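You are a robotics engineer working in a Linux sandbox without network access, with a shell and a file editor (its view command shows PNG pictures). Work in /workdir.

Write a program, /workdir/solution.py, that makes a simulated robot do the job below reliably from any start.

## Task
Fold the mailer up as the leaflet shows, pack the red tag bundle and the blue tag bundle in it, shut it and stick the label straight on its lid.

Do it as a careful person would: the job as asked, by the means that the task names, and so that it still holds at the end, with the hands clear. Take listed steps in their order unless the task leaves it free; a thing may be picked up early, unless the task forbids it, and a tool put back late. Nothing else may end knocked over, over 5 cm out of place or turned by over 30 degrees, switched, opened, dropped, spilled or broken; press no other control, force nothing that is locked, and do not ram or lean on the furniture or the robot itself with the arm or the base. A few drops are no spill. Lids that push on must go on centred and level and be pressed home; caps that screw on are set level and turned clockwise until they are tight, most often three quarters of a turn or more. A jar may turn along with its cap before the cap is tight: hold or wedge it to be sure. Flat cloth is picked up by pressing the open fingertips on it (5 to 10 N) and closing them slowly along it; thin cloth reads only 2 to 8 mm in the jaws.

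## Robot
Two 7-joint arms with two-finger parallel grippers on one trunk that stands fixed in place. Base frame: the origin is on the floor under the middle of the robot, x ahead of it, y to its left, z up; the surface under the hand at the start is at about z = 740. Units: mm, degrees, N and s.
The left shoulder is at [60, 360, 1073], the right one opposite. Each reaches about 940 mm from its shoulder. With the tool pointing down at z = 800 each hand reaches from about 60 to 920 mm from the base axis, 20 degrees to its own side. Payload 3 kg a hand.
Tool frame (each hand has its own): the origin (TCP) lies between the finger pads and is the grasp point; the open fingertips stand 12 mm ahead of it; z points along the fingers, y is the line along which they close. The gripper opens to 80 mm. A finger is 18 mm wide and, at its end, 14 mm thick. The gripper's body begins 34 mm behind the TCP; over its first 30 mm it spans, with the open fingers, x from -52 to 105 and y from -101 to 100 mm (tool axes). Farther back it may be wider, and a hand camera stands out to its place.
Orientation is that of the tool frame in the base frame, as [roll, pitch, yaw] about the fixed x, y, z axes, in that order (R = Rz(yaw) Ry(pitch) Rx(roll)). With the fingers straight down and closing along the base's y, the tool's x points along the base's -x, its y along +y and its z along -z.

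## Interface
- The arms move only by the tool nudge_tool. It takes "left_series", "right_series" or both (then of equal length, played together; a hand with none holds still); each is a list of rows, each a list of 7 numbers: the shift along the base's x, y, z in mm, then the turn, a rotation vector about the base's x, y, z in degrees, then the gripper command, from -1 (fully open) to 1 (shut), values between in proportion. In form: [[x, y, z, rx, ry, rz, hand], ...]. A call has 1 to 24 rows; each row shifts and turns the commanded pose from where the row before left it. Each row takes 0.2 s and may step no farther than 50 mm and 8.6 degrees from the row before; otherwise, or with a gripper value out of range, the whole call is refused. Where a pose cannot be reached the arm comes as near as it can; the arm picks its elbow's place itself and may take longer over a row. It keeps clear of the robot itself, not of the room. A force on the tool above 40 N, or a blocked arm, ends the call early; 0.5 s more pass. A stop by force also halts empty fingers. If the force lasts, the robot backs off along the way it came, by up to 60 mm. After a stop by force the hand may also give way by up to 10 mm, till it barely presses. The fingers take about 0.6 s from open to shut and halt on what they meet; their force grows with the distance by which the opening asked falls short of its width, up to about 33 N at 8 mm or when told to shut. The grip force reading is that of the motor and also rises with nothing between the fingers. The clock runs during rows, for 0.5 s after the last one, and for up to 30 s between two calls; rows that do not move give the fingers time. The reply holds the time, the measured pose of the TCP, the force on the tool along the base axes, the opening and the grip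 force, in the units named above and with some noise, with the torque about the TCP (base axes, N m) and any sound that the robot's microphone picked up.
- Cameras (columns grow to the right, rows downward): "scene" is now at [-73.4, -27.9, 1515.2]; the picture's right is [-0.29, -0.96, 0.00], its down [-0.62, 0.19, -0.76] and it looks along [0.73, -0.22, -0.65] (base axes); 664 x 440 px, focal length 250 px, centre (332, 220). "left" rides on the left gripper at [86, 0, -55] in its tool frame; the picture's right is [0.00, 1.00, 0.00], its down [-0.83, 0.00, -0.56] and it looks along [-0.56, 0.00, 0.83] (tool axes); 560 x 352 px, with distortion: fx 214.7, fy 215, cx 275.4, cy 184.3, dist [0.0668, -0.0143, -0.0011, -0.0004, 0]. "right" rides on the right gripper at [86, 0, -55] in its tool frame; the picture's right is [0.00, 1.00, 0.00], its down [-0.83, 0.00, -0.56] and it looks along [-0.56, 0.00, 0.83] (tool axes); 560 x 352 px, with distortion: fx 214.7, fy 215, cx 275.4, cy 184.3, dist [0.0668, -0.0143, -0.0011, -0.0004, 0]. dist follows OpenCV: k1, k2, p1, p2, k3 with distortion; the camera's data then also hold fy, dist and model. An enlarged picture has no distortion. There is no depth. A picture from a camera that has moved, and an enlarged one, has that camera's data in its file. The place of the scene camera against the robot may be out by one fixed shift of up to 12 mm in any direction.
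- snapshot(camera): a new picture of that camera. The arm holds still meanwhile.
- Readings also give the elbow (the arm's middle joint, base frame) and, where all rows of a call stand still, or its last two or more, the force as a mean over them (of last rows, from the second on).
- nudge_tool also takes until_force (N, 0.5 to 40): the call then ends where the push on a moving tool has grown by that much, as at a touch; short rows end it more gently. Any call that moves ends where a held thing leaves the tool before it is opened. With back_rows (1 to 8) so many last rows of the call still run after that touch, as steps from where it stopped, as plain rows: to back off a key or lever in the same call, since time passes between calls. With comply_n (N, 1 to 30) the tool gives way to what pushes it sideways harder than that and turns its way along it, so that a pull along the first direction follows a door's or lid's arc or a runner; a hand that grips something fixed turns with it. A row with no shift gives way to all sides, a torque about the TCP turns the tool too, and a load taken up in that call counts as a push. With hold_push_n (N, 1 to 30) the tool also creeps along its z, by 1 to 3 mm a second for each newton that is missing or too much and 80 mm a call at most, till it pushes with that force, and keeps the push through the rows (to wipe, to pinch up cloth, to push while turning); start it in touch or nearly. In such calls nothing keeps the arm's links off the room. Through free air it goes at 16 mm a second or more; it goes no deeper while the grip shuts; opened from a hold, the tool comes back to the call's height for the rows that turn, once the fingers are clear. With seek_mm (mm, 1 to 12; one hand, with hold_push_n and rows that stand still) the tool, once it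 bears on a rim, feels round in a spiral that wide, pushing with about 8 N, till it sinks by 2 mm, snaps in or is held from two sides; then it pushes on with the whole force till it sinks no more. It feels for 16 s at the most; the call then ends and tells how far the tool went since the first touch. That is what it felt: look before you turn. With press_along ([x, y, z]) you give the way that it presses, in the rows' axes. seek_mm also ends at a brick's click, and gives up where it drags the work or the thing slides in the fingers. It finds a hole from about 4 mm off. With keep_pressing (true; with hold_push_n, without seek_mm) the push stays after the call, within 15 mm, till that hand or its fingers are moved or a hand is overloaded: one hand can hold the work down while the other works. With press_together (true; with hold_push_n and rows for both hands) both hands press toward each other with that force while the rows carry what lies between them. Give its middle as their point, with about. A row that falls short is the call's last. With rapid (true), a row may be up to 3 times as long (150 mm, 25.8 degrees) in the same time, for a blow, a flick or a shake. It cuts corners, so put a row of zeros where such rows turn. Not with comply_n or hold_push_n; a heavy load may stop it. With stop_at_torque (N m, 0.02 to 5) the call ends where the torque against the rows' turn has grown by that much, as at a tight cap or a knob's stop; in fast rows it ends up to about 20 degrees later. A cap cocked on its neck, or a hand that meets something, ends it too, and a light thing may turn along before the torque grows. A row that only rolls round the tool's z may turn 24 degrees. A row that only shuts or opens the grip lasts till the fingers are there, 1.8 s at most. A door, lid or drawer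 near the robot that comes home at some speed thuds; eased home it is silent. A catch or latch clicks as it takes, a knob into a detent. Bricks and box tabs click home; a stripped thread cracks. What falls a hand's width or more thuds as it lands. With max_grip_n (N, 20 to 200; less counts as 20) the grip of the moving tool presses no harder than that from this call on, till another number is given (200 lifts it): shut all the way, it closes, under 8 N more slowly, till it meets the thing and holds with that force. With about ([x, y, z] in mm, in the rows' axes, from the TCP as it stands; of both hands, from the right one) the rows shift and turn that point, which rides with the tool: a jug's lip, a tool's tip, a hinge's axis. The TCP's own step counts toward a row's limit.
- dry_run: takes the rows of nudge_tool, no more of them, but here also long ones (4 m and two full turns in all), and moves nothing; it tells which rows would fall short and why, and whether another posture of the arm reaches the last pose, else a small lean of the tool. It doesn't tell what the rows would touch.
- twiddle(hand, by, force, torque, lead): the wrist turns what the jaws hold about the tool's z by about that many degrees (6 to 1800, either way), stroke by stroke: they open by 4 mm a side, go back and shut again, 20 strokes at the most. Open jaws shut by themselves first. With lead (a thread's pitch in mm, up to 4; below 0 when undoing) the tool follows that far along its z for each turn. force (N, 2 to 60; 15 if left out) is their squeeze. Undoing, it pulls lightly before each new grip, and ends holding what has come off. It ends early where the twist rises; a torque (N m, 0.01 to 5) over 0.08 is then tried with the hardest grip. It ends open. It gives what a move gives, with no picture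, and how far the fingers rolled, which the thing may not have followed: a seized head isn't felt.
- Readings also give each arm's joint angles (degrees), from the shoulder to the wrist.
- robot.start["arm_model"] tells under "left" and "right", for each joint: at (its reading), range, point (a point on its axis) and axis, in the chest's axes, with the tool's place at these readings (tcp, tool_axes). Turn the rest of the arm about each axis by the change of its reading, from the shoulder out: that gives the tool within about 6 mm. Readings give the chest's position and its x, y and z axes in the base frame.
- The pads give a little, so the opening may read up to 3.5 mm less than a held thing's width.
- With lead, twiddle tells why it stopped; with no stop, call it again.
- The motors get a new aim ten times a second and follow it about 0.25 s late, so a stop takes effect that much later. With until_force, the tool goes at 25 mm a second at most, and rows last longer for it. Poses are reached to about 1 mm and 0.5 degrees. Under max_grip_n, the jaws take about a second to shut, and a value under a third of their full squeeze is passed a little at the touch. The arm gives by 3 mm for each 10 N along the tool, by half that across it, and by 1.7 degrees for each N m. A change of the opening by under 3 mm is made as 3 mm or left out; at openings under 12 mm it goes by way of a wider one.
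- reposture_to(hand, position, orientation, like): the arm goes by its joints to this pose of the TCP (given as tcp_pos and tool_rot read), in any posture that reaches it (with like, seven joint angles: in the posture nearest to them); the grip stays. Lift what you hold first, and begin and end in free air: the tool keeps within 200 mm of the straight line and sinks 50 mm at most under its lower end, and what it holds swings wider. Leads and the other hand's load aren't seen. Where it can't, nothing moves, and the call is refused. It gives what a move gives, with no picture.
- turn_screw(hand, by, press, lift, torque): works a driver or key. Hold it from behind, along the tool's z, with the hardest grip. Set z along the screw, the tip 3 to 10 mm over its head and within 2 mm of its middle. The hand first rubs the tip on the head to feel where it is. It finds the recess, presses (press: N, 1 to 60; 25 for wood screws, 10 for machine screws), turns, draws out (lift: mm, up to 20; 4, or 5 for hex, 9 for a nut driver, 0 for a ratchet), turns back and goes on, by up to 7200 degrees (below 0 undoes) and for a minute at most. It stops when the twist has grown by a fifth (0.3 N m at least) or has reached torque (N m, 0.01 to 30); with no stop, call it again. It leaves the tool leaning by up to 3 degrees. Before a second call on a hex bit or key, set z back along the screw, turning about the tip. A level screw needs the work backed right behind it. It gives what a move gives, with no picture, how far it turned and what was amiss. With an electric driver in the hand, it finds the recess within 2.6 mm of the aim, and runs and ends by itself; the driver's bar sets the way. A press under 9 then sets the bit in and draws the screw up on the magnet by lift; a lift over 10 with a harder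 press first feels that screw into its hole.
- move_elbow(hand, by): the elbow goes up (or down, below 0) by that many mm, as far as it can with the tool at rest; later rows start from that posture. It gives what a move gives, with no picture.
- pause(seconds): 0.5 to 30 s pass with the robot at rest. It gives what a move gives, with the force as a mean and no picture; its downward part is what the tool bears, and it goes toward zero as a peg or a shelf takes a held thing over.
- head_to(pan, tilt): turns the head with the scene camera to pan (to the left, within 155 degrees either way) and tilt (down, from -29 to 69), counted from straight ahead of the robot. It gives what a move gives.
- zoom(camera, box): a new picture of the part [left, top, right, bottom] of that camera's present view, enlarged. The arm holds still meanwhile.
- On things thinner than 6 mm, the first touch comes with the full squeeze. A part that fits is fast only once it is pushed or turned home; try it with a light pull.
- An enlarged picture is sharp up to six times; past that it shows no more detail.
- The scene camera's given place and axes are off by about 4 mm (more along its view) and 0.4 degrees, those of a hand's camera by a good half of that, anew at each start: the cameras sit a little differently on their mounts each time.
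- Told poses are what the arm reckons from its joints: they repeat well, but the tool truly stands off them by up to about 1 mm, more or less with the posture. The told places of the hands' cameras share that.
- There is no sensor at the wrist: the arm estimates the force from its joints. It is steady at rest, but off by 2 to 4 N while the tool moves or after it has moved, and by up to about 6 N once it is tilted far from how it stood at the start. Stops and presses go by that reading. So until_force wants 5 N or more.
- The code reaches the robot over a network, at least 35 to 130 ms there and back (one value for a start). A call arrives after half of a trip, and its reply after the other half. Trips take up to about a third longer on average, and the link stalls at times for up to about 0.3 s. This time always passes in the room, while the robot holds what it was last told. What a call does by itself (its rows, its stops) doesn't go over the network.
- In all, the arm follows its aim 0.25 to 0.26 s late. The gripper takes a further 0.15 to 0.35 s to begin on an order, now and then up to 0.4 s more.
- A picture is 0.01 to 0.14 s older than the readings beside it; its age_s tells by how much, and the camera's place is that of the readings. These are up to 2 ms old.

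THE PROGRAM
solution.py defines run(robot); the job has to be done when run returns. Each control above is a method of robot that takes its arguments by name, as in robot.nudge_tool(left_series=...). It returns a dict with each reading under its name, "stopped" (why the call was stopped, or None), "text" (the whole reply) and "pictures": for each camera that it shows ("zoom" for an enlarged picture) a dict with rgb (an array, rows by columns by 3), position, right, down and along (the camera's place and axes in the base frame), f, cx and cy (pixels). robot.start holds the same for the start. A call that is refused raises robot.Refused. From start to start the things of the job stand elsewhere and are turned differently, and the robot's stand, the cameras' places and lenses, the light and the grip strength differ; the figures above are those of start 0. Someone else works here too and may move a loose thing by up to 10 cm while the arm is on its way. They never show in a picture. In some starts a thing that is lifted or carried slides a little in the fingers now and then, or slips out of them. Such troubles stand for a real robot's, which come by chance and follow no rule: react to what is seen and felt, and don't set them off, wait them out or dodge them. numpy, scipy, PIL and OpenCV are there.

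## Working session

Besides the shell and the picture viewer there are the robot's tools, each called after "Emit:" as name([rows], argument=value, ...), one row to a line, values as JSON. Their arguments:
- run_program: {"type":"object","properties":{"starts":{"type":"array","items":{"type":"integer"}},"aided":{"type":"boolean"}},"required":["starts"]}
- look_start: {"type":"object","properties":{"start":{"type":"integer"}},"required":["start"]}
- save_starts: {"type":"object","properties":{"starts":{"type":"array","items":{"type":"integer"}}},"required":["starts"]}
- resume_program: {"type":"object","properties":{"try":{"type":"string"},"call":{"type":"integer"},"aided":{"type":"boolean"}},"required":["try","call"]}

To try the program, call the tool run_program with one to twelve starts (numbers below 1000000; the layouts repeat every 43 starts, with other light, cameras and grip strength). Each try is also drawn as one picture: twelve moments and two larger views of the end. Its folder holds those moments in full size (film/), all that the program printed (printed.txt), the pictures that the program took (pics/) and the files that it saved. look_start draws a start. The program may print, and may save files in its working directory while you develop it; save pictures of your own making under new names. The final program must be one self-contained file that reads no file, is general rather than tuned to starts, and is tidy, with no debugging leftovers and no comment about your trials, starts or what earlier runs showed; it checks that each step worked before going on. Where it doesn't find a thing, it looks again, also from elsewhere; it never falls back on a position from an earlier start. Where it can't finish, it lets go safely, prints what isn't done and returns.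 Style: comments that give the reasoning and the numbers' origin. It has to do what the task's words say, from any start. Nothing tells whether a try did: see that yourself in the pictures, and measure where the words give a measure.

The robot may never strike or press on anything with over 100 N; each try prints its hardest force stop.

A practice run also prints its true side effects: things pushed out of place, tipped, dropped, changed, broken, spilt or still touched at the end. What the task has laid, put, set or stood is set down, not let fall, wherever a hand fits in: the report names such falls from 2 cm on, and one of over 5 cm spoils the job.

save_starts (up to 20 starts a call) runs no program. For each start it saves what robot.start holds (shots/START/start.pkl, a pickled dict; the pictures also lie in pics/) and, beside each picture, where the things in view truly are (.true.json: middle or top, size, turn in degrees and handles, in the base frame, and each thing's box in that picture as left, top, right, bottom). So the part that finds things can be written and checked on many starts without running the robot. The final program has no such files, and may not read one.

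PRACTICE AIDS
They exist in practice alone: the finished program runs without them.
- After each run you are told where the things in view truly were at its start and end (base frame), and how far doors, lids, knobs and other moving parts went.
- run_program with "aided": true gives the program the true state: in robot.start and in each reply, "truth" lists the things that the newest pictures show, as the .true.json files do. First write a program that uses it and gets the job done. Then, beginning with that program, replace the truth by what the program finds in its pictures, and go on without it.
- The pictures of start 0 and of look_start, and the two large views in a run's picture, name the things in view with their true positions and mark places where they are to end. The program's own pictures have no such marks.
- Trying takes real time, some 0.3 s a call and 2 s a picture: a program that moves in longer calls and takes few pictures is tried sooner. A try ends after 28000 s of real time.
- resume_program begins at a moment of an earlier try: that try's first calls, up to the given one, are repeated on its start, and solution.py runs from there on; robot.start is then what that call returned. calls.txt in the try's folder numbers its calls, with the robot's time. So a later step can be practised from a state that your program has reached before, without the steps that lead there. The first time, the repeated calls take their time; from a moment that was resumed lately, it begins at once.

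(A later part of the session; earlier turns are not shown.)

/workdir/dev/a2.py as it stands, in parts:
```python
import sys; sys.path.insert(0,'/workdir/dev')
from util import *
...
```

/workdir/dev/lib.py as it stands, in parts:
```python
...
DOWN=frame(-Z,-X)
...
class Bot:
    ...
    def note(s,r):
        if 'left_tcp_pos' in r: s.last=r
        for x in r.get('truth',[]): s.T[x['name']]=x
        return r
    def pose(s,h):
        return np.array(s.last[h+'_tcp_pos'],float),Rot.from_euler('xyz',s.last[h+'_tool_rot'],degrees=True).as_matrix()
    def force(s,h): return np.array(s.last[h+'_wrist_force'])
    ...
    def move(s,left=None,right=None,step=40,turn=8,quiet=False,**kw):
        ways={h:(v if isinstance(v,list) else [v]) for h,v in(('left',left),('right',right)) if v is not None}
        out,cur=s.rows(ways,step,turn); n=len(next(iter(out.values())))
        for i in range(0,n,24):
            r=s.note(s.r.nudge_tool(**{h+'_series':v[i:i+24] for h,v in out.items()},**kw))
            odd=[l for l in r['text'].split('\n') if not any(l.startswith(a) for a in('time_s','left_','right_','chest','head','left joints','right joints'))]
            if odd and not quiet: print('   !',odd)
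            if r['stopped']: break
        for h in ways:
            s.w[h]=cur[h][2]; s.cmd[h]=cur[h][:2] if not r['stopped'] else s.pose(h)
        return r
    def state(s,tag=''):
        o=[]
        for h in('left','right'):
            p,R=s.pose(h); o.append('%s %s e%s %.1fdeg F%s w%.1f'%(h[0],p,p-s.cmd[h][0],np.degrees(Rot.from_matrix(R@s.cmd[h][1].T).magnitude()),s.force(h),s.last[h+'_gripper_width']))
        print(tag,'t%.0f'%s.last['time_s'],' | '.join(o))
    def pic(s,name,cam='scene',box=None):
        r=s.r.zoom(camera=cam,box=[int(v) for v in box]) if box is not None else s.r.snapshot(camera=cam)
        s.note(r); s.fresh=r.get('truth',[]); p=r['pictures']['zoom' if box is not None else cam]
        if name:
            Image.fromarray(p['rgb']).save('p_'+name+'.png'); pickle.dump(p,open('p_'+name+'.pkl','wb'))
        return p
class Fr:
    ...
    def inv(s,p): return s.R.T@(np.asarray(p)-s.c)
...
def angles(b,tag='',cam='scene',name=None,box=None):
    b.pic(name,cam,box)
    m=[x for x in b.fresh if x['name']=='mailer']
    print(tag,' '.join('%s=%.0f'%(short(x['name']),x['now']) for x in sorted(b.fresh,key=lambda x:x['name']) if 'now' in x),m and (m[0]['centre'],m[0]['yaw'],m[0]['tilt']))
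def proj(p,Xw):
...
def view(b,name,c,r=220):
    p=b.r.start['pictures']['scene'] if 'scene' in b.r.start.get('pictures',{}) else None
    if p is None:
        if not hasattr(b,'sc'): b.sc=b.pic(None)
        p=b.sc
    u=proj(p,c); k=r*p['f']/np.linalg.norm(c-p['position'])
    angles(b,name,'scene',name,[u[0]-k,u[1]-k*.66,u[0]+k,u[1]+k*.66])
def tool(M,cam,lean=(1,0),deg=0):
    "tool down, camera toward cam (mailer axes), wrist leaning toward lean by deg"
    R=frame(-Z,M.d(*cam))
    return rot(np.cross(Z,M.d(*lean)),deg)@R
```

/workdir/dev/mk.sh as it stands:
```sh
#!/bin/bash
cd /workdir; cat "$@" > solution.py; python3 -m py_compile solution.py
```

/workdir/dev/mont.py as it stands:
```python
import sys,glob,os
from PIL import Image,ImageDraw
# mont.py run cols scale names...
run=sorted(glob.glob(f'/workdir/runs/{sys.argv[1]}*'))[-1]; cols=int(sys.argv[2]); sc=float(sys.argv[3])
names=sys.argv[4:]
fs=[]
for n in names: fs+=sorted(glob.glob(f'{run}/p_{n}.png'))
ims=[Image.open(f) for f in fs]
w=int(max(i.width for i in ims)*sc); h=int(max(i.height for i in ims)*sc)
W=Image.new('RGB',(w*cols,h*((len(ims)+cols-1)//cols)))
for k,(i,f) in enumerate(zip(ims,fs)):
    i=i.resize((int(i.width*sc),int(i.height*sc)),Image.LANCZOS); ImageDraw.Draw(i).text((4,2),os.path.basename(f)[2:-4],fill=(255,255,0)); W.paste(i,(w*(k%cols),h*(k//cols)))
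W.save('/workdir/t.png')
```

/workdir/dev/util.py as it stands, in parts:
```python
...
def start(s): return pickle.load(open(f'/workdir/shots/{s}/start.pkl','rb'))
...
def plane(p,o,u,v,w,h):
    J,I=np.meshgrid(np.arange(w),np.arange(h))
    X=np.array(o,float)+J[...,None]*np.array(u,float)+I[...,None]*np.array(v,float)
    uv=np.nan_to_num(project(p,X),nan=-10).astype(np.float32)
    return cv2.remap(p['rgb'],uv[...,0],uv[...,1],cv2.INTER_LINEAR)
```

View /workdir/t.png

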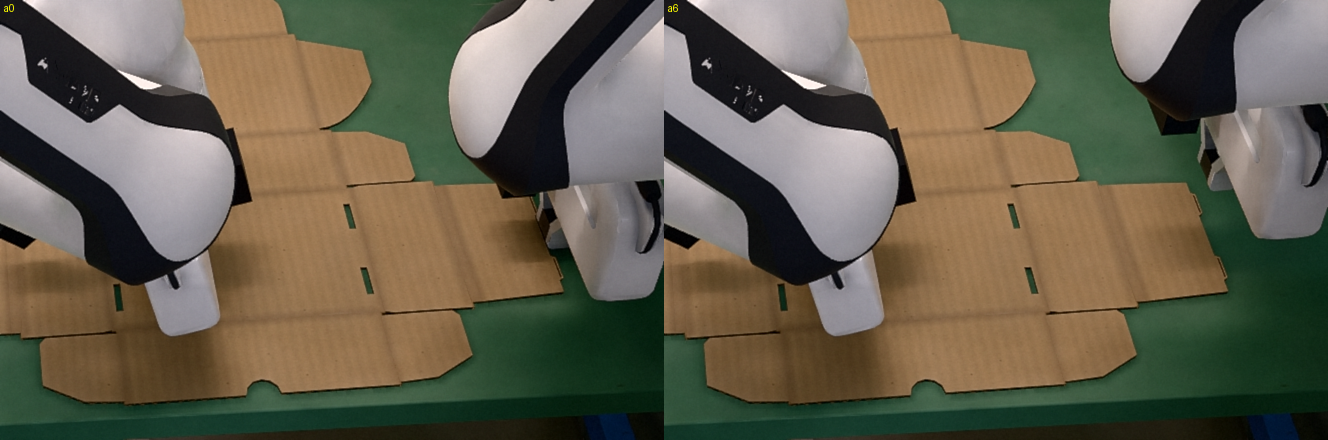

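```bash
cd /workdir; python3 - <<'E'
s=open('dev/lib.py').read()
s=s.replace("""if odd and not quiet: print('   !',odd)""","""if odd and not quiet: print('   !',[o[:110] for o in odd])""")
s=s.replace("""o.append('%s %s e%s %.1fdeg F%s w%.1f'%(h[0],p,p-s.cmd[h][0],np.degrees(Rot.from_matrix(R@s.cmd[h][1].T).magnitude()),s.force(h),s.last[h+'_gripper_width']))""",
"""M=getattr(s,'M',None) or Fr([0,0],0); f=lambda v,n=0:','.join('%.*f'%(n,x) for x in v)
            if h[0] in hs: o.append('%s %s e%s F%s w%.0f'%(h[0],f(M.inv(p),1),f(M.R.T@(p-s.cmd[h][0]),1),f(M.R.T@s.force(h),1),s.last[h+'_gripper_width']))""").replace("def state(s,tag=''):","def state(s,tag='',hs='lr'):").replace("print(tag,'t%.0f'%s.last['time_s'],' | '.join(o))","print(tag,' | '.join(o))")
s=s.replace("for x in sorted(b.fresh,key=lambda x:x['name']) if 'now' in x),m and (m[0]['centre'],m[0]['yaw'],m[0]['tilt']))","for x in sorted(b.fresh,key=lambda x:x['name']) if abs(x.get('now',0))>.6),m and '@%.0f,%.0f,%.0f y%.0f t%.0f'%(*m[0]['centre'],m[0]['yaw'],m[0]['tilt']))")
open('dev/lib.py','w').write(s)
E
cat > dev/e2.py <<'E'
def run(robot):
    b=Bot(robot)
    m=b.T['mailer']; b.M=M=Fr(m['centre'],m['yaw'])
    RL=tool(M,(-1,0),(-1,0),15); RR=tool(M,(1,0))
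    b.move(left=(M(-40,0,200),RL,60),right=(M(225,0,200),RR,0))
    b.move(left=(M(-40,0,30),RL,60),right=(M(225,0,30),RR,0))
    b.move(left=[(M(-40,0,12),)]*3,right=(M(225,0,13),),step=4); b.state('hold')
    z0=11.5
    for x in (217,216,215,214):
        b.move(right=[(M(x,0,z0+1.5),)]*3); b.state(x,'r')
    view(b,'a0',M(60,0,30))
    for k,a in enumerate((2,5,10,20,30)):
        c,s=np.cos(np.radians(a)),np.sin(np.radians(a))
        b.move(right=[(M(88+9+117*c,0,z0+1.5+117*s),)]*2,step=4); b.state(a)
        view(b,'a%d'%(k+1),M(60,0,30))
E
dev/mk.sh dev/lib.py dev/e2.py
```

```text
(no output)
```

Emit:
run_program(starts=[9], aided=true)

```text
start 9: the program ran to its end; ended at 21 s after 18 calls; force stops 0; side effects: order box is still touched; picture: runs/009_start9/film.png
truly, at the start (base frame, mm): mailer middle [561.0, -145.0, 741.0], turned -88.0 degrees; red tag bundle middle [630.0, 182.0, 748.0], turned -117.0 degrees; mailer inside top [565.0, -145.0, 743.0], turned -88.0 degrees; blue tag bundle middle [755.0, 134.0, 748.0], turned -159.0 degrees; label middle [728.0, -439.0, 815.0], turned -119.0 degrees; mailer right back ear middle [646.0, -251.0, 741.0], turned to 0.0 degrees (shut 90.0, open 0.0); mailer right wall top middle [566.0, -294.0, 741.0], turned to 0.0 degrees (shut 90.0, open 0.0); mailer right inner wall middle [567.0, -326.0, 741.0], turned to 0.0 degrees (shut 90.0, open 0.0); mailer right outer wall middle [565.0, -262.0, 741.0], turned to -0.0 degrees (shut 90.0, open 0.0); mailer right lid wing middle [728.0, -238.0, 741.0], turned to 0.0 degrees (shut 90.0, open 0.0); mailer right front ear middle [483.0, -257.0, 741.0], turned to -0.0 degrees (shut 90.0, open 0.0); mailer back wall middle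 [644.0, -143.0, 741.0], turned to -0.0 degrees (shut 90.0, open 0.0); label feeder middle [764.0, -458.0, 777.0], turned -119.0 degrees; mailer lid middle [724.0, -140.0, 741.0], turned to -0.0 degrees (shut 90.0, open 0.0); mailer left inner wall middle [555.0, 35.0, 741.0], turned to 0.0 degrees (shut 90.0, open 0.0); mailer front wall middle [479.0, -148.0, 741.0], turned to 0.0 degrees (shut 90.0, open 0.0)
truly, at the end (base frame, mm): mailer middle [562.0, -145.0, 741.0], turned -88.0 degrees; red tag bundle middle [630.0, 182.0, 748.0], turned -117.0 degrees; mailer inside top [566.0, -145.0, 743.0], turned -88.0 degrees; blue tag bundle middle [755.0, 134.0, 748.0], turned -159.0 degrees; mailer right inner wall middle [567.0, -325.0, 744.0], turned to 0.7 degrees (shut 90.0, open 0.0); mailer left outer wall middle [558.0, -28.0, 742.0], turned to 0.0 degrees (shut 90.0, open 0.0); mailer right wall top middle [566.0, -293.0, 742.0], turned to 0.9 degrees (shut 90.0, open 0.0); mailer front wall middle [479.0, -147.0, 742.0], turned to 0.0 degrees (shut 90.0, open 0.0); mailer back wall middle [644.0, -142.0, 741.0], turned to -0.0 degrees (shut 90.0, open 0.0); mailer right outer wall middle [565.0, -262.0, 742.0], turned to 0.8 degrees (shut 90.0, open 0.0); mailer left front ear middle [477.0, -39.0, 742.0], turned to 0.0 degrees (shut 90.0, open 0.0); mailer left back ear middle [639.0, -34.0, 742.0], turned to 0.0 degrees (shut 90.0, open 0.0); mailer left wall top middle [557.0, 4.0, 742.0], turned to -0.0 degrees (shut 90.0, open 0.0); mailer right back ear middle [646.0, -251.0, 742.0], turned to 0.0 degrees (shut 90.0, open 0.0); mailer right front ear middle [484.0, -256.0, 742.0], turned to 0.0 degrees (shut 90.0, open 0.0); mailer left inner wall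 middle [556.0, 35.0, 742.0], turned to -0.0 degrees (shut 90.0, open 0.0)
truly, parts that move: mailer right back ear turns from 90 (shut) to 0 (open) degrees: 0 at the start, 0 to 0 on the way, 0 at the end; mailer right wall top turns from 90 (shut) to 0 (open) degrees: 0 at the start, 0 to 0.9 on the way, 0.9 at the end; mailer right inner wall turns from 90 (shut) to 0 (open) degrees: 0 at the start, 0 to 0.7 on the way, 0.7 at the end; mailer right outer wall turns from 90 (shut) to 0 (open) degrees: -0 at the start, -0 to 1.6 on the way, 0.8 at the end; mailer right lid wing turns from 90 (shut) to 0 (open) degrees: 0 at the start, 0 to 0 on the way, 0 at the end; mailer right front ear turns from 90 (shut) to 0 (open) degrees: -0 at the start, -0 to -0 on the way, 0 at the end; mailer back wall turns from 90 (shut) to 0 (open) degrees: -0 at the start, -0 to -0 on the way, -0 at the end; mailer lid turns from 90 (shut) to 0 (open) degrees: -0 at the start, -0 to -0 on the way, -0 at the end
hold l -40.3,0.8,16.6 e-0.3,0.8,4.6 F-2.4,-2.4,6.5 w60 | r 224.9,-0.2,14.0 e-0.1,-0.2,1.0 F-0.2,-1.7,-0.1 w0
217 r 217.3,0.3,14.0 e0.3,0.3,1.0 F1.0,-0.1,-0.2 w0
216 r 217.2,0.3,14.0 e1.2,0.3,1.0 F3.7,-0.0,-0.3 w0
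215 r 217.2,0.3,13.6 e2.2,0.3,0.6 F6.5,-0.4,1.2 w0
214 r 216.3,0.2,13.9 e2.3,0.2,0.9 F7.8,0.3,-0.4 w0
a0  @561,-145,741 y-88 t0
2 l -41.1,1.0,16.8 e-1.1,1.0,4.8 F-4.5,-2.0,7.5 w60 | r 216.1,0.5,18.1 e2.2,0.5,1.0 F5.2,0.0,-0.4 w0
a1 ROW=2 @561,-144,741 y-88 t0
5 l -40.8,1.2,16.8 e-0.8,1.2,4.8 F-3.4,-1.2,7.5 w60 | r 214.0,-0.1,23.7 e0.5,-0.1,0.5 F1.6,0.9,0.1 w0
a2 RIW=1 ROW=1 RWT=1 @562,-145,741 y-88 t0
10 l -40.8,1.2,16.8 e-0.8,1.2,4.8 F-3.2,-1.0,6.9 w60 | r 212.6,0.6,34.1 e0.4,0.6,0.8 F2.5,0.5,0.4 w0
a3 RIW=1 ROW=1 RWT=1 @562,-145,741 y-88 t0
20 l -40.8,1.2,16.8 e-0.8,1.2,4.8 F-3.3,-1.3,7.4 w60 | r 207.4,0.1,53.9 e0.5,0.1,0.9 F0.2,0.3,0.4 w0
a4 RIW=1 ROW=1 RWT=1 @562,-145,741 y-88 t0
30 l -40.7,1.2,16.8 e-0.7,1.2,4.8 F-3.1,-1.3,7.3 w60 | r 198.7,0.8,72.2 e0.4,0.8,0.7 F1.0,0.9,0.2 w0
a5 RIW=1 ROW=1 RWT=1 @562,-145,741 y-88 t0
```

```bash
cd /workdir; cat > dev/e2.py <<'E'
def run(robot):
    b=Bot(robot)
    m=b.T['mailer']; b.M=M=Fr(m['centre'],m['yaw'])
    RL=tool(M,(-1,0),(-1,0),15); RR=tool(M,(1,0))
    b.move(left=(M(-40,0,200),RL,60),right=(M(225,0,200),RR,0))
    b.move(left=(M(-40,0,30),RL,60),right=(M(225,0,30),RR,0))
    b.move(left=[(M(-40,0,9),)]*3,right=(M(225,0,11),),step=4); b.state('hold')
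    z0=11
    b.move(right=[(M(215,0,z0),)]*3); b.state('in','r')
    for k,a in enumerate((1,2,3,5,8,12,20,30)):
        c,s=np.cos(np.radians(a)),np.sin(np.radians(a))
        b.move(right=[(M(88+9+117.5*c,0,z0+117*s),)]*2,step=2); b.state(a,'r')
        view(b,'a%d'%(k+1),M(160,0,30),100)
E
dev/mk.sh dev/lib.py dev/e2.py
```

```text
(no output)
```

Emit:
run_program(starts=[9], aided=true)

```text
start 9: the program ran to its end; ended at 25 s after 20 calls; force stops 0; side effects: order box is still touched; picture: runs/010_start9/film.png
truly, at the start (base frame, mm): mailer middle [561.0, -145.0, 741.0], turned -88.0 degrees; red tag bundle middle [630.0, 182.0, 748.0], turned -117.0 degrees; mailer inside top [565.0, -145.0, 743.0], turned -88.0 degrees; blue tag bundle middle [755.0, 134.0, 748.0], turned -159.0 degrees; label middle [728.0, -439.0, 815.0], turned -119.0 degrees; mailer right back ear middle [646.0, -251.0, 741.0], turned to 0.0 degrees (shut 90.0, open 0.0); mailer right wall top middle [566.0, -294.0, 741.0], turned to 0.0 degrees (shut 90.0, open 0.0); mailer right inner wall middle [567.0, -326.0, 741.0], turned to 0.0 degrees (shut 90.0, open 0.0); mailer right outer wall middle [565.0, -262.0, 741.0], turned to -0.0 degrees (shut 90.0, open 0.0); mailer right lid wing middle [728.0, -238.0, 741.0], turned to 0.0 degrees (shut 90.0, open 0.0); mailer right front ear middle [483.0, -257.0, 741.0], turned to -0.0 degrees (shut 90.0, open 0.0); mailer back wall middle [644.0, -143.0, 741.0], turned to -0.0 degrees (shut 90.0, open 0.0); label feeder middle [764.0, -458.0, 777.0], turned -119.0 degrees; mailer lid middle [724.0, -140.0, 741.0], turned to -0.0 degrees (shut 90.0, open 0.0); mailer left inner wall middle [555.0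, 35.0, 741.0], turned to 0.0 degrees (shut 90.0, open 0.0); mailer front wall middle [479.0, -148.0, 741.0], turned to 0.0 degrees (shut 90.0, open 0.0)
truly, at the end (base frame, mm): mailer middle [562.0, -145.0, 741.0], turned -88.0 degrees; red tag bundle middle [630.0, 182.0, 748.0], turned -117.0 degrees; mailer inside top [566.0, -145.0, 743.0], turned -88.0 degrees; blue tag bundle middle [755.0, 134.0, 748.0], turned -159.0 degrees; mailer right inner wall middle [568.0, -325.0, 743.0], turned to 0.3 degrees (shut 90.0, open 0.0); mailer left outer wall middle [558.0, -28.0, 742.0], turned to 0.0 degrees (shut 90.0, open 0.0); mailer right wall top middle [567.0, -294.0, 742.0], turned to 0.6 degrees (shut 90.0, open 0.0); mailer front wall middle [480.0, -148.0, 742.0], turned to 0.0 degrees (shut 90.0, open 0.0); mailer back wall middle [644.0, -143.0, 741.0], turned to 0.0 degrees (shut 90.0, open 0.0); mailer right outer wall middle [566.0, -262.0, 742.0], turned to 0.8 degrees (shut 90.0, open 0.0); mailer left front ear middle [477.0, -40.0, 742.0], turned to 0.0 degrees (shut 90.0, open 0.0); mailer left back ear middle [639.0, -34.0, 742.0], turned to 0.0 degrees (shut 90.0, open 0.0); mailer left wall top middle [557.0, 3.0, 742.0], turned to -0.0 degrees (shut 90.0, open 0.0); mailer right front ear middle [484.0, -257.0, 742.0], turned to 0.0 degrees (shut 90.0, open 0.0); mailer right back ear middle [646.0, -251.0, 742.0], turned to 0.0 degrees (shut 90.0, open 0.0); mailer left inner wall middle [556.0, 35.0, 742.0], turned to -0.0 degrees (shut 90.0, open 0.0)
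truly, parts that move: mailer right back ear turns from 90 (shut) to 0 (open) degrees: 0 at the start, 0 to 0 on the way, 0 at the end; mailer right wall top turns from 90 (shut) to 0 (open) degrees: 0 at the start, 0 to 0.6 on the way, 0.6 at the end; mailer right inner wall turns from 90 (shut) to 0 (open) degrees: 0 at the start, 0 to 0.3 on the way, 0.3 at the end; mailer right outer wall turns from 90 (shut) to 0 (open) degrees: -0 at the start, -0 to 2.3 on the way, 0.8 at the end; mailer right lid wing turns from 90 (shut) to 0 (open) degrees: 0 at the start, 0 to 0 on the way, 0 at the end; mailer right front ear turns from 90 (shut) to 0 (open) degrees: -0 at the start, -0 to -0 on the way, 0 at the end; mailer back wall turns from 90 (shut) to 0 (open) degrees: -0 at the start, -0 to -0 on the way, 0 at the end; mailer lid turns from 90 (shut) to 0 (open) degrees: -0 at the start, -0 to -0 on the way, -0 at the end
hold l -39.9,1.1,16.5 e0.1,1.1,7.5 F-5.2,-3.2,12.9 w60 | r 224.7,-0.1,12.7 e-0.3,-0.1,1.7 F-0.4,-3.2,4.3 w0
in r 217.4,0.3,12.6 e2.4,0.3,1.6 F6.9,-1.6,3.8 w0
1 r 217.2,0.1,13.6 e2.8,0.1,0.6 F8.1,-0.2,0.0 w0
a1  @562,-146,741 y-88 t0
2 r 217.3,-0.1,14.8 e2.9,-0.1,-0.3 F8.9,-1.3,-0.4 w0
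a2 ROW=1 @562,-146,741 y-88 t0
3 r 216.9,0.5,17.7 e2.5,0.5,0.6 F8.5,0.7,-0.8 w0
a3 ROW=2 @562,-145,741 y-88 t0
5 r 213.9,0.0,21.6 e-0.1,0.0,0.4 F0.5,0.5,1.2 w0
a4 ROW=1 @562,-145,741 y-88 t0
8 r 213.7,-0.2,27.9 e0.4,-0.2,0.6 F1.2,-0.1,-0.4 w0
a5 ROW=1 @562,-145,741 y-88 t0
12 r 212.5,-0.1,35.4 e0.6,-0.1,0.1 F0.9,0.9,1.4 w0
a6 ROW=1 @562,-145,741 y-88 t0
20 r 207.3,0.5,51.1 e-0.1,0.5,0.1 F1.6,0.3,1.3 w0
a7 ROW=1 @562,-145,741 y-88 t0
30 r 198.5,0.2,69.8 e-0.2,0.2,0.3 F0.2,0.7,-0.7 w0
a8 ROW=1 @562,-145,741 y-88 t0
```

```bash
cd /workdir; cat > dev/e2.py <<'E'
def run(robot):
    b=Bot(robot)
    m=b.T['mailer']; b.M=M=Fr(m['centre'],m['yaw'])
    RL=tool(M,(-1,0),(-1,0),15); RR=tool(M,(1,0))
    b.move(left=(M(-40,0,200),RL,60),right=(M(225,0,200),RR,0))
    b.move(left=(M(-40,0,30),RL,60),right=(M(225,0,30),RR,0))
    b.move(left=[(M(-40,0,9),)]*3,right=(M(225,0,11),),step=4)
    z0=11
    def arc(a,off,pre): 
        c,s=np.cos(np.radians(a)),np.sin(np.radians(a)); return (M(88+off+(120-pre)*c,0,z0+(120-pre)*s),)
    b.move(right=[arc(0,9,2.5)]*2+[arc(a,9,2.5) for a in (5,10,15,20)]); b.state('fast','r')
    view(b,'a1',M(160,0,30),100)
    b.move(right=[(M(240,0,60),),(M(240,0,20),)])
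    view(b,'a2',M(160,0,30),100)
    # front wall, finger back
    b.move(right=[(M(240,0,100),),(M(100,-135,100),tool(M,(1,0))),(M(60,-135,20),)])
    b.move(right=[(M(60,-130,11),)]*2)
    def arc(a,off,pre): 
        c,s=np.cos(np.radians(a)),np.sin(np.radians(a)); return (M(60,-54-off-(57-pre)*c,z0+(57-pre)*s),)
    b.move(right=[arc(0,14,2.5)]*3); b.state('in','r')
    b.move(right=[arc(a,14,2.5) for a in (8,16,24,32)]); b.state('back','r')
    view(b,'a3',M(60,-100,30),100)
    b.move(right=[(M(60,-150,40),)])
    view(b,'a4',M(60,-100,30),100)
E
dev/mk.sh dev/lib.py dev/e2.py
```

```text
(no output)
```

Emit:
run_program(starts=[9], aided=true)

```text
start 9: the program ran to its end; ended at 18 s after 14 calls; force stops 1, the hardest at 40 N; side effects: order box is still touched; picture: runs/011_start9/film.png
truly, at the start (base frame, mm): mailer middle [561.0, -145.0, 741.0], turned -88.0 degrees; red tag bundle middle [630.0, 182.0, 748.0], turned -117.0 degrees; mailer inside top [565.0, -145.0, 743.0], turned -88.0 degrees; blue tag bundle middle [755.0, 134.0, 748.0], turned -159.0 degrees; label middle [728.0, -439.0, 815.0], turned -119.0 degrees; mailer right back ear middle [646.0, -251.0, 741.0], turned to 0.0 degrees (shut 90.0, open 0.0); mailer right wall top middle [566.0, -294.0, 741.0], turned to 0.0 degrees (shut 90.0, open 0.0); mailer right inner wall middle [567.0, -326.0, 741.0], turned to 0.0 degrees (shut 90.0, open 0.0); mailer right outer wall middle [565.0, -262.0, 741.0], turned to -0.0 degrees (shut 90.0, open 0.0); mailer right lid wing middle [728.0, -238.0, 741.0], turned to 0.0 degrees (shut 90.0, open 0.0); mailer right front ear middle [483.0, -257.0, 741.0], turned to -0.0 degrees (shut 90.0, open 0.0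); mailer back wall middle [644.0, -143.0, 741.0], turned to -0.0 degrees (shut 90.0, open 0.0); label feeder middle [764.0, -458.0, 777.0], turned -119.0 degrees; mailer lid middle [724.0, -140.0, 741.0], turned to -0.0 degrees (shut 90.0, open 0.0); mailer left inner wall middle [555.0, 35.0, 741.0], turned to 0.0 degrees (shut 90.0, open 0.0); mailer front wall middle [479.0, -148.0, 741.0], turned to 0.0 degrees (shut 90.0, open 0.0)
truly, at the end (base frame, mm): mailer middle [563.0, -146.0, 741.0], turned -88.0 degrees; red tag bundle middle [630.0, 182.0, 748.0], turned -117.0 degrees; mailer inside top [567.0, -146.0, 743.0], turned -88.0 degrees; blue tag bundle middle [755.0, 134.0, 748.0], turned -159.0 degrees; mailer left outer wall middle [559.0, -29.0, 742.0], turned to 0.0 degrees (shut 90.0, open 0.0); mailer front wall middle [481.0, -149.0, 742.0], turned to 0.4 degrees (shut 90.0, open 0.0); mailer back wall middle [646.0, -143.0, 741.0], turned to -0.0 degrees (shut 90.0, open 0.0); mailer right front ear middle [486.0, -257.0, 742.0], turned to 0.0 degrees (shut 90.0, open 0.0); mailer left front ear middle [478.0, -40.0, 742.0], turned to 0.0 degrees (shut 90.0, open 0.0); mailer left back ear middle [640.0, -35.0, 742.0], turned to 0.0 degrees (shut 90.0, open 0.0); mailer left wall top middle [558.0, 3.0, 742.0], turned to -0.0 degrees (shut 90.0, open 0.0); mailer left inner wall middle [557.0, 34.0, 742.0], turned to -0.0 degrees (shut 90.0, open 0.0); mailer right outer wall middle [567.0, -263.0, 742.0], turned to 0.5 degrees (shut 90.0, open 0.0); mailer lid middle [726.0, -140.0, 742.0], turned to 0.0 degrees (shut 90.0, open 0.0); mailer right back ear middle [648.0, -252.0, 742.0], turned to 0.0 degrees (shut 90.0, open 0.0); mailer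 left lid wing middle [724.0, -43.0, 742.0], turned to 0.0 degrees (shut 90.0, open 0.0)
truly, parts that move: mailer right back ear turns from 90 (shut) to 0 (open) degrees: 0 at the start, 0 to 0 on the way, 0 at the end; mailer right wall top turns from 90 (shut) to 0 (open) degrees: 0 at the start, 0 to 0.5 on the way, 0.5 at the end; mailer right inner wall turns from 90 (shut) to 0 (open) degrees: 0 at the start, 0 to 0.2 on the way, 0.2 at the end; mailer right outer wall turns from 90 (shut) to 0 (open) degrees: -0 at the start, -0 to 0.5 on the way, 0.5 at the end; mailer right lid wing turns from 90 (shut) to 0 (open) degrees: 0 at the start, 0 to 0 on the way, 0 at the end; mailer right front ear turns from 90 (shut) to 0 (open) degrees: -0 at the start, -0 to -0 on the way, 0 at the end; mailer back wall turns from 90 (shut) to 0 (open) degrees: -0 at the start, -0 to -0 on the way, -0 at the end; mailer lid turns from 90 (shut) to 0 (open) degrees: -0 at the start, -0 to -0 on the way, 0 at the end
fast r 207.7,-0.1,51.3 e0.3,-0.1,0.1 F0.1,0.3,0.1 w0
a1  @562,-146,741 y-88 t0
a2  @562,-146,741 y-88 t0
   ! ['stops so far: 1, the hardest at 40 N', 'stopped in row 3 (right hand): the force on the tool passed its limit at 40 N (the readings are from after the']
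in r 60.4,-123.5,12.7 e0.0,0.0,0.0 F0.6,0.5,0.3 w0
   ! ['stops so far: 1, the hardest at 40 N']
back r 59.6,-114.5,39.7 e-0.4,-0.2,-0.2 F2.4,-0.2,0.2 w0
a3  @563,-146,741 y-88 t0
   ! ['stops so far: 1, the hardest at 40 N']
a4  @563,-146,742 y-88 t0
```

```bash
cd /workdir; cat runs/011_start9/calls.txt | tr '\n' ';'; python3 dev/mont.py 011 2 .9 a1 a3; python3 - <<'E'
import sys; sys.path.insert(0,'/workdir/dev')
from util import *
import glob
fs=sorted(glob.glob('/workdir/runs/011_start9/film/*'))
print(fs[-4:])
a=Image.open('t.png'); f=Image.open(fs[-2]); print(f.size)
p=start(9)['pictures']['scene']
im=plane(p,[600,300,740],[0,-1.5,0],[-1.5,0,0],530,400)
for x in range(0,601,50): cv2.putText(im,'-%d'%x,(0,int((600-x)/1.5)+4),0,.4,(255,255,0))
W=Image.new('RGB',(1200,a.height+440)); W.paste(a,(0,0)); W.paste(f,(0,a.height)); W.paste(Image.fromarray(im),(664,a.height)); W.save('t.png')
E
```

```text
1 3.0 s nudge_tool;2 4.6 s nudge_tool;3 6.9 s nudge_tool;4 8.8 s nudge_tool;5 8.9 s zoom;6 10.1 s nudge_tool;7 10.2 s zoom;8 13.1 s nudge_tool;9 14.1 s nudge_tool;10 15.2 s nudge_tool;11 16.7 s nudge_tool;12 16.8 s zoom;13 17.8 s nudge_tool;14 18.0 s zoom;['/workdir/runs/011_start9/film/08_13s.png', '/workdir/runs/011_start9/film/09_13s.png', '/workdir/runs/011_start9/film/10_18s.png', '/workdir/runs/011_start9/film/11_18s.png']
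(640, 400)
```

View /workdir/t.png

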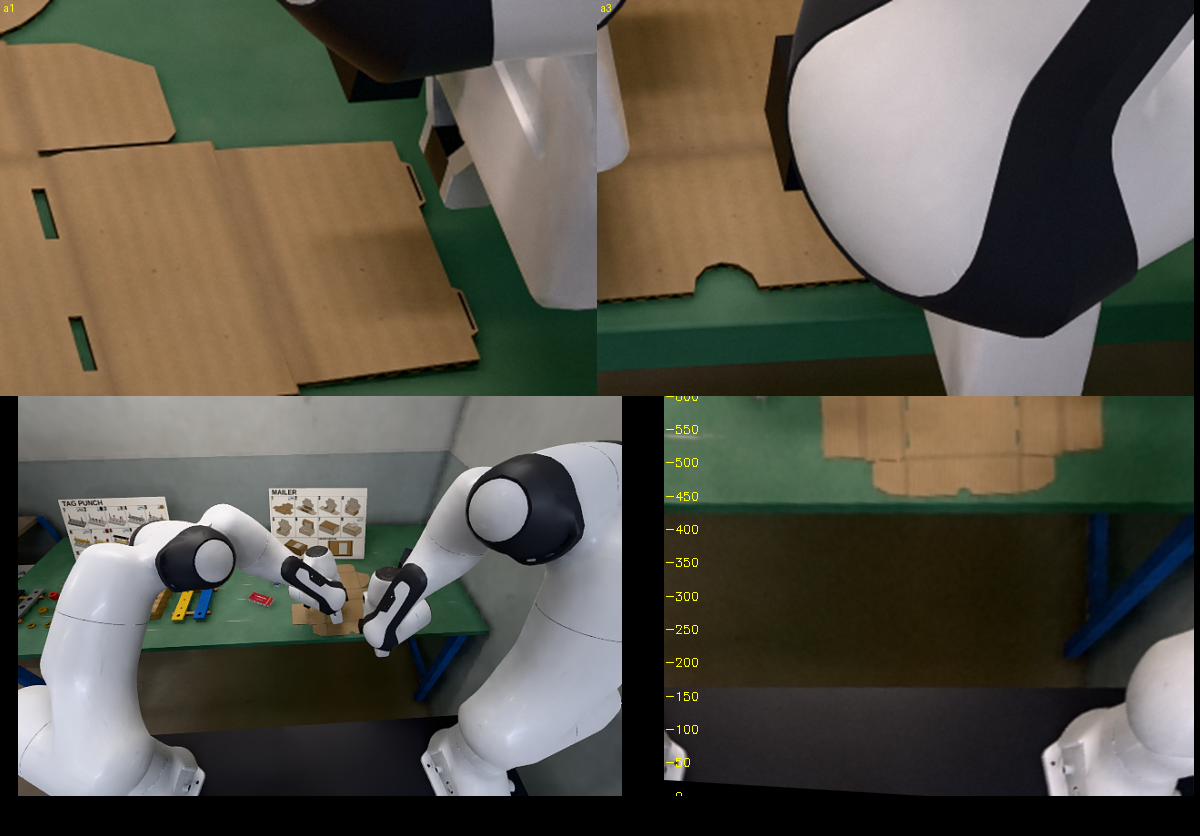

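```bash
cd /workdir; python3 - <<'E'
s=open('dev/lib.py').read()
s=s.replace("('time_s','left_',","('time_s','stops so far','left_',")
open('dev/lib.py','w').write(s)
E
cat > dev/e2.py <<'E'
def run(robot):
    b=Bot(robot)
    m=b.T['mailer']; b.M=M=Fr(m['centre'],m['yaw'])
    RL=tool(M,(0,-1))
    b.move(left=(M(0,0,200),RL,80),right=([400,-400,1000],DOWN,0))
    b.move(left=(M(0,0,30),RL,80))
    b.move(left=[(M(0,0,12.5),)]*3,step=4); b.state('press','l')
    M2=Fr([504,-145],-90)
    b.move(left=(M2(0,0,12.5),tool(M2,(0,-1))),step=10); b.state('slid','l')
    b.move(left=(M2(0,0,120),))
    view(b,'a0',M2(0,0,30)); m=b.T['mailer']; b.M=M=Fr(m['centre'],m['yaw'])
    b.move(left=(M(-100,0,200),tool(M,(-1,0))))
    RL=tool(M,(0,1),(0,1),20); RR=tool(M,(0,-1),(0,-1),50)
    def arc(a,r=43,x=40): 
        c,s=np.cos(np.radians(a)),np.sin(np.radians(a)); return (M(x,-54-r*c-1.4*s,1.4+r*s-1.4*c)-RR@np.array([-9,0,12]),RR)
    b.move(left=(M(-30,45,100),RL,60),right=(M(40,-180,100),RR))
    b.move(left=(M(-30,45,30),),right=(M(40,-180,-10),))
    b.move(left=[(M(-30,45,11),)]*3,right=arc(-25),step=10)
    b.move(right=[(None,)]*3); b.state('ready')
    last=-25
    def to(a):
        nonlocal last
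        b.move(right=[arc(x) for x in np.linspace(last,a,int(abs(a-last)//8)+2)[1:]]+[(None,)]*3); last=a
        b.state(a,'r'); angles(b,'   ','right')
    for a in (-16,-12,-8,-4,5,20,-25,45,-20,70,0,90,20,110,40,130,50): to(a)
    b.r.pause(seconds=30); angles(b,'30s','right')
    b.r.pause(seconds=30); angles(b,'60s','right')
    view(b,'a1',M2(0,0,30))
E
dev/mk.sh dev/lib.py dev/e2.py
```

```text
(no output)
```

Emit:
run_program(starts=[9], aided=true)

```text
start 9: the program ran to its end; ended at 130 s after 50 calls; force stops 0; side effects: none; picture: runs/012_start9/film.png
truly, at the start (base frame, mm): mailer middle [561.0, -145.0, 741.0], turned -88.0 degrees; red tag bundle middle [630.0, 182.0, 748.0], turned -117.0 degrees; mailer inside top [565.0, -145.0, 743.0], turned -88.0 degrees; blue tag bundle middle [755.0, 134.0, 748.0], turned -159.0 degrees; label middle [728.0, -439.0, 815.0], turned -119.0 degrees; mailer right back ear middle [646.0, -251.0, 741.0], turned to 0.0 degrees (shut 90.0, open 0.0); mailer right wall top middle [566.0, -294.0, 741.0], turned to 0.0 degrees (shut 90.0, open 0.0); mailer right inner wall middle [567.0, -326.0, 741.0], turned to 0.0 degrees (shut 90.0, open 0.0); mailer right outer wall middle [565.0, -262.0, 741.0], turned to -0.0 degrees (shut 90.0, open 0.0); mailer right lid wing middle [728.0, -238.0, 741.0], turned to 0.0 degrees (shut 90.0, open 0.0); mailer right front ear middle [483.0, -257.0, 741.0], turned to -0.0 degrees (shut 90.0, open 0.0); mailer back wall middle [644.0, -143.0, 741.0], turned to -0.0 degrees (shut 90.0, open 0.0); label feeder middle [764.0, -458.0, 777.0], turned -119.0 degrees; mailer lid middle [724.0, -140.0, 741.0], turned to -0.0 degrees (shut 90.0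, open 0.0); mailer left inner wall middle [555.0, 35.0, 741.0], turned to 0.0 degrees (shut 90.0, open 0.0); mailer front wall middle [479.0, -148.0, 741.0], turned to 0.0 degrees (shut 90.0, open 0.0)
truly, at the end (base frame, mm): mailer middle [531.0, -146.0, 742.0], turned -88.0 degrees; red tag bundle middle [630.0, 182.0, 748.0], turned -117.0 degrees; mailer inside top [535.0, -146.0, 743.0], turned -88.0 degrees; blue tag bundle middle [755.0, 134.0, 748.0], turned -159.0 degrees; label middle [728.0, -439.0, 815.0], turned -119.0 degrees; mailer left outer wall middle [527.0, -29.0, 742.0], turned to 0.0 degrees (shut 90.0, open 0.0); mailer left back ear middle [609.0, -35.0, 742.0], turned to 0.0 degrees (shut 90.0, open 0.0); mailer left wall top middle [526.0, 3.0, 742.0], turned to 0.0 degrees (shut 90.0, open 0.0); mailer back wall middle [614.0, -143.0, 742.0], turned to -0.0 degrees (shut 90.0, open 0.0); mailer left front ear middle [447.0, -40.0, 742.0], turned to 0.0 degrees (shut 90.0, open 0.0); mailer left inner wall middle [525.0, 34.0, 742.0], turned to -0.0 degrees (shut 90.0, open 0.0); mailer right front ear middle [454.0, -257.0, 742.0], turned to 0.0 degrees (shut 90.0, open 0.0); mailer front wall middle [449.0, -149.0, 742.0], turned to 0.0 degrees (shut 90.0, open 0.0); mailer right wall top middle [537.0, -295.0, 742.0], turned to 0.0 degrees (shut 90.0, open 0.0); mailer right inner wall middle [538.0, -326.0, 742.0], turned to 0.0 degrees (shut 90.0, open 0.0); mailer right outer wall middle [535.0, -263.0, 742.0], turned to 0.0 degrees (shut 90.0, open 0.0)
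truly, parts that move: mailer right back ear turns from 90 (shut) to 0 (open) degrees: 0 at the start, 0 to 0 on the way, 0 at the end; mailer right wall top turns from 90 (shut) to 0 (open) degrees: 0 at the start, 0 to 0 on the way, 0 at the end; mailer right inner wall turns from 90 (shut) to 0 (open) degrees: 0 at the start, 0 to 0 on the way, 0 at the end; mailer right outer wall turns from 90 (shut) to 0 (open) degrees: -0 at the start, -0 to -0 on the way, 0 at the end; mailer right lid wing turns from 90 (shut) to 0 (open) degrees: 0 at the start, 0 to 0 on the way, 0 at the end; mailer right front ear turns from 90 (shut) to 0 (open) degrees: -0 at the start, -0 to -0 on the way, 0 at the end; mailer back wall turns from 90 (shut) to 0 (open) degrees: -0 at the start, -0 to -0 on the way, -0 at the end; mailer lid turns from 90 (shut) to 0 (open) degrees: -0 at the start, -0 to -0 on the way, 0 at the end
press l 0.4,0.3,15.1 e0.4,0.3,2.6 F-1.4,-1.5,3.6 w80
slid l -2.4,-56.5,15.1 e-0.4,0.5,2.6 F0.7,3.1,6.5 w80
a0  @531,-146,742 y-88 t0
   ! ['right hand out of reach, approached as far as the arm can: row 6 (row 6: joint 4 at its end (1 is at the shoul']
ready l -65.1,22.6,61.6 e-35.1,-22.4,50.6 F-0.1,-0.3,-0.2 w60 | r 159.9,-82.6,75.0 e119.9,24.7,92.2 F0.2,-0.5,-1.2 w0
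-16 r 159.9,-85.5,81.3 e119.9,24.4,92.3 F-0.4,-0.4,0.0 w0
     @531,-146,742 y-88 t0
-12 r 160.2,-86.5,83.8 e120.2,24.2,91.9 F0.4,-0.4,0.4 w0
     @531,-146,742 y-88 t0
-8 r 160.1,-86.7,86.8 e120.1,24.6,92.0 F1.6,0.4,-0.7 w0
     @531,-146,742 y-88 t0
-4 r 159.9,-87.5,89.8 e119.9,24.2,92.0 F-0.0,2.0,0.5 w0
     @531,-146,742 y-88 t0
5 r 160.1,-87.8,96.5 e120.1,24.1,91.9 F0.7,0.7,-0.2 w0
     @531,-146,742 y-88 t0
20 r 160.0,-85.3,107.8 e120.0,24.5,92.2 F0.1,1.2,-0.2 w0
     @531,-146,742 y-88 t0
-25 r 160.0,-82.9,74.7 e120.0,24.4,91.9 F0.5,1.1,0.6 w0
     @531,-146,742 y-88 t0
45 r 160.2,-75.8,123.8 e120.2,24.5,92.2 F-0.0,1.6,0.0 w0
     @531,-146,742 y-88 t0
-20 r 160.4,-84.3,77.9 e120.4,24.6,91.7 F-0.2,-0.3,0.8 w0
     @531,-146,742 y-88 t0
70 r 160.1,-60.7,134.0 e120.1,24.3,91.9 F-1.0,0.4,-1.1 w0
     @531,-146,742 y-88 t0
0 r 159.6,-86.9,92.5 e119.6,25.1,91.7 F1.0,1.5,0.2 w0
     @531,-146,742 y-88 t0
90 r 160.0,-45.8,137.6 e120.0,24.6,92.4 F3.1,1.2,1.0 w0
     @531,-146,742 y-88 t0
20 r 159.6,-85.1,108.0 e119.6,24.7,92.4 F-0.5,-0.2,-0.2 w0
     @531,-146,742 y-88 t0
110 r 160.3,-30.5,135.1 e120.3,25.1,92.0 F0.6,-0.2,0.6 w0
     @531,-146,742 y-88 t0
40 r 159.5,-78.3,120.6 e119.5,24.5,91.8 F-0.4,1.0,-0.5 w0
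     @531,-146,742 y-88 t0
130 r 160.3,-18.1,128.1 e120.3,24.3,92.0 F-0.3,0.2,0.4 w0
     @531,-146,742 y-88 t0
50 r 160.2,-73.4,126.5 e120.2,24.3,92.2 F1.8,1.4,1.3 w0
     @531,-146,742 y-88 t0
30s  @531,-146,742 y-88 t0
60s  @531,-146,742 y-88 t0
a1  @531,-146,742 y-88 t0
```

```bash
cd /workdir; python3 - <<'E'
s=open('dev/lib.py').read()
s=s.replace("""            if r['stopped']: break
""","""            bad=r['stopped'] or 'out of reach' in r['text']
            if bad: break
""").replace("if not r['stopped'] else s.pose(h)","if not bad else s.pose(h)")
s=s.replace("        return r\n    def state","        if bad and 'until_force' not in kw and 'stop_at_torque' not in kw: s.state('ABORT'); raise SystemExit\n        return r\n    def state")
open('dev/lib.py','w').write(s)
E
cat > dev/e2.py <<'E'
def run(robot):
    b=Bot(robot)
    m=b.T['mailer']; b.M=M=Fr(m['centre'],m['yaw'])
    RL=tool(M,(-1,0),(-1,0),15); RR=tool(M,(0,-1),(1,0),3)
    def arc(a,pre=2.5): 
        c,s=np.cos(np.radians(a)),np.sin(np.radians(a)); return (M(88+(120-pre)*c,0,.8+(120-pre)*s)-RR@np.array([0,-40,12]),RR,80)
    b.move(left=(M(-40,0,200),RL,60),right=(M(180,0,200),RR,80))
    b.move(left=(M(-40,0,30),RL,60),right=(M(180,0,30),RR,80))
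    b.move(left=[(M(-40,0,10),)]*3,right=arc(0,-8),step=4); b.state('hold')
    b.move(right=[arc(0)]*3); b.state('in','r')
    for a in (2,4,8,16,30):
        b.move(right=arc(a),step=3); b.state(a,'r'); angles(b,'  ','right')
    b.pic('a0','right',[60,120,260,330])
    b.move(right=(M(200,0,150),),left=(M(-40,0,150),)); angles(b,'  ','right')
    RL=tool(M,(0,-1))
    b.move(left=(M(0,0,150),RL,80),right=([420,-330,860],DOWN,0))
    for k in range(3):
        m=b.T['mailer']; M=Fr(m['centre'],m['yaw']); M2=Fr([504,-145],-90)
        if abs(M.c[0]-504)<4: break
        b.move(left=(M(0,0,25),tool(M,(0,-1)),80))
        b.move(left=[(M(0,0,14.5-3*k),)]*3,step=4); b.state('press','l')
        b.move(left=(M2(0,0,14.5-3*k),tool(M2,(0,-1))),step=5); b.state('slid','l')
        b.move(left=(M2(0,0,60),)); angles(b,'  ','left')
    m=b.T['mailer']; b.M=M=Fr(m['centre'],m['yaw'])
    b.move(left=(M(-100,0,200),tool(M,(-1,0))))
    RL=tool(M,(0,1),(0,1),20); RR=tool(M,(0,-1),(0,-1),50)
    def arc(a,r=43,x=40): 
        c,s=np.cos(np.radians(a)),np.sin(np.radians(a)); return (M(x,-54-r*c-1.4*s,1.4+r*s-1.4*c)-RR@np.array([-9,0,12]),RR)
    b.move(left=(M(-30,45,100),RL,60),right=(M(40,-150,60),RR))
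    b.move(left=(M(-30,45,30),),right=(M(40,-150,-10),))
    b.move(left=[(M(-30,45,11),)]*3,right=arc(-25),step=10)
    b.move(right=[(None,)]*3); b.state('ready')
    last=-25
    def to(a):
        nonlocal last
        b.move(right=[arc(x) for x in np.linspace(last,a,int(abs(a-last)//8)+2)[1:]]+[(None,)]*3); last=a
        b.state(a,'r'); angles(b,'   ','left')
    for a in (-12,-6,5,20,-25,45,-20,70,0,90,20,110,40,130,50): to(a)
    b.r.pause(seconds=30); angles(b,'30s','left')
    view(b,'a1',M2(0,0,30))
E
dev/mk.sh dev/lib.py dev/e2.py
```

```text
(no output)
```

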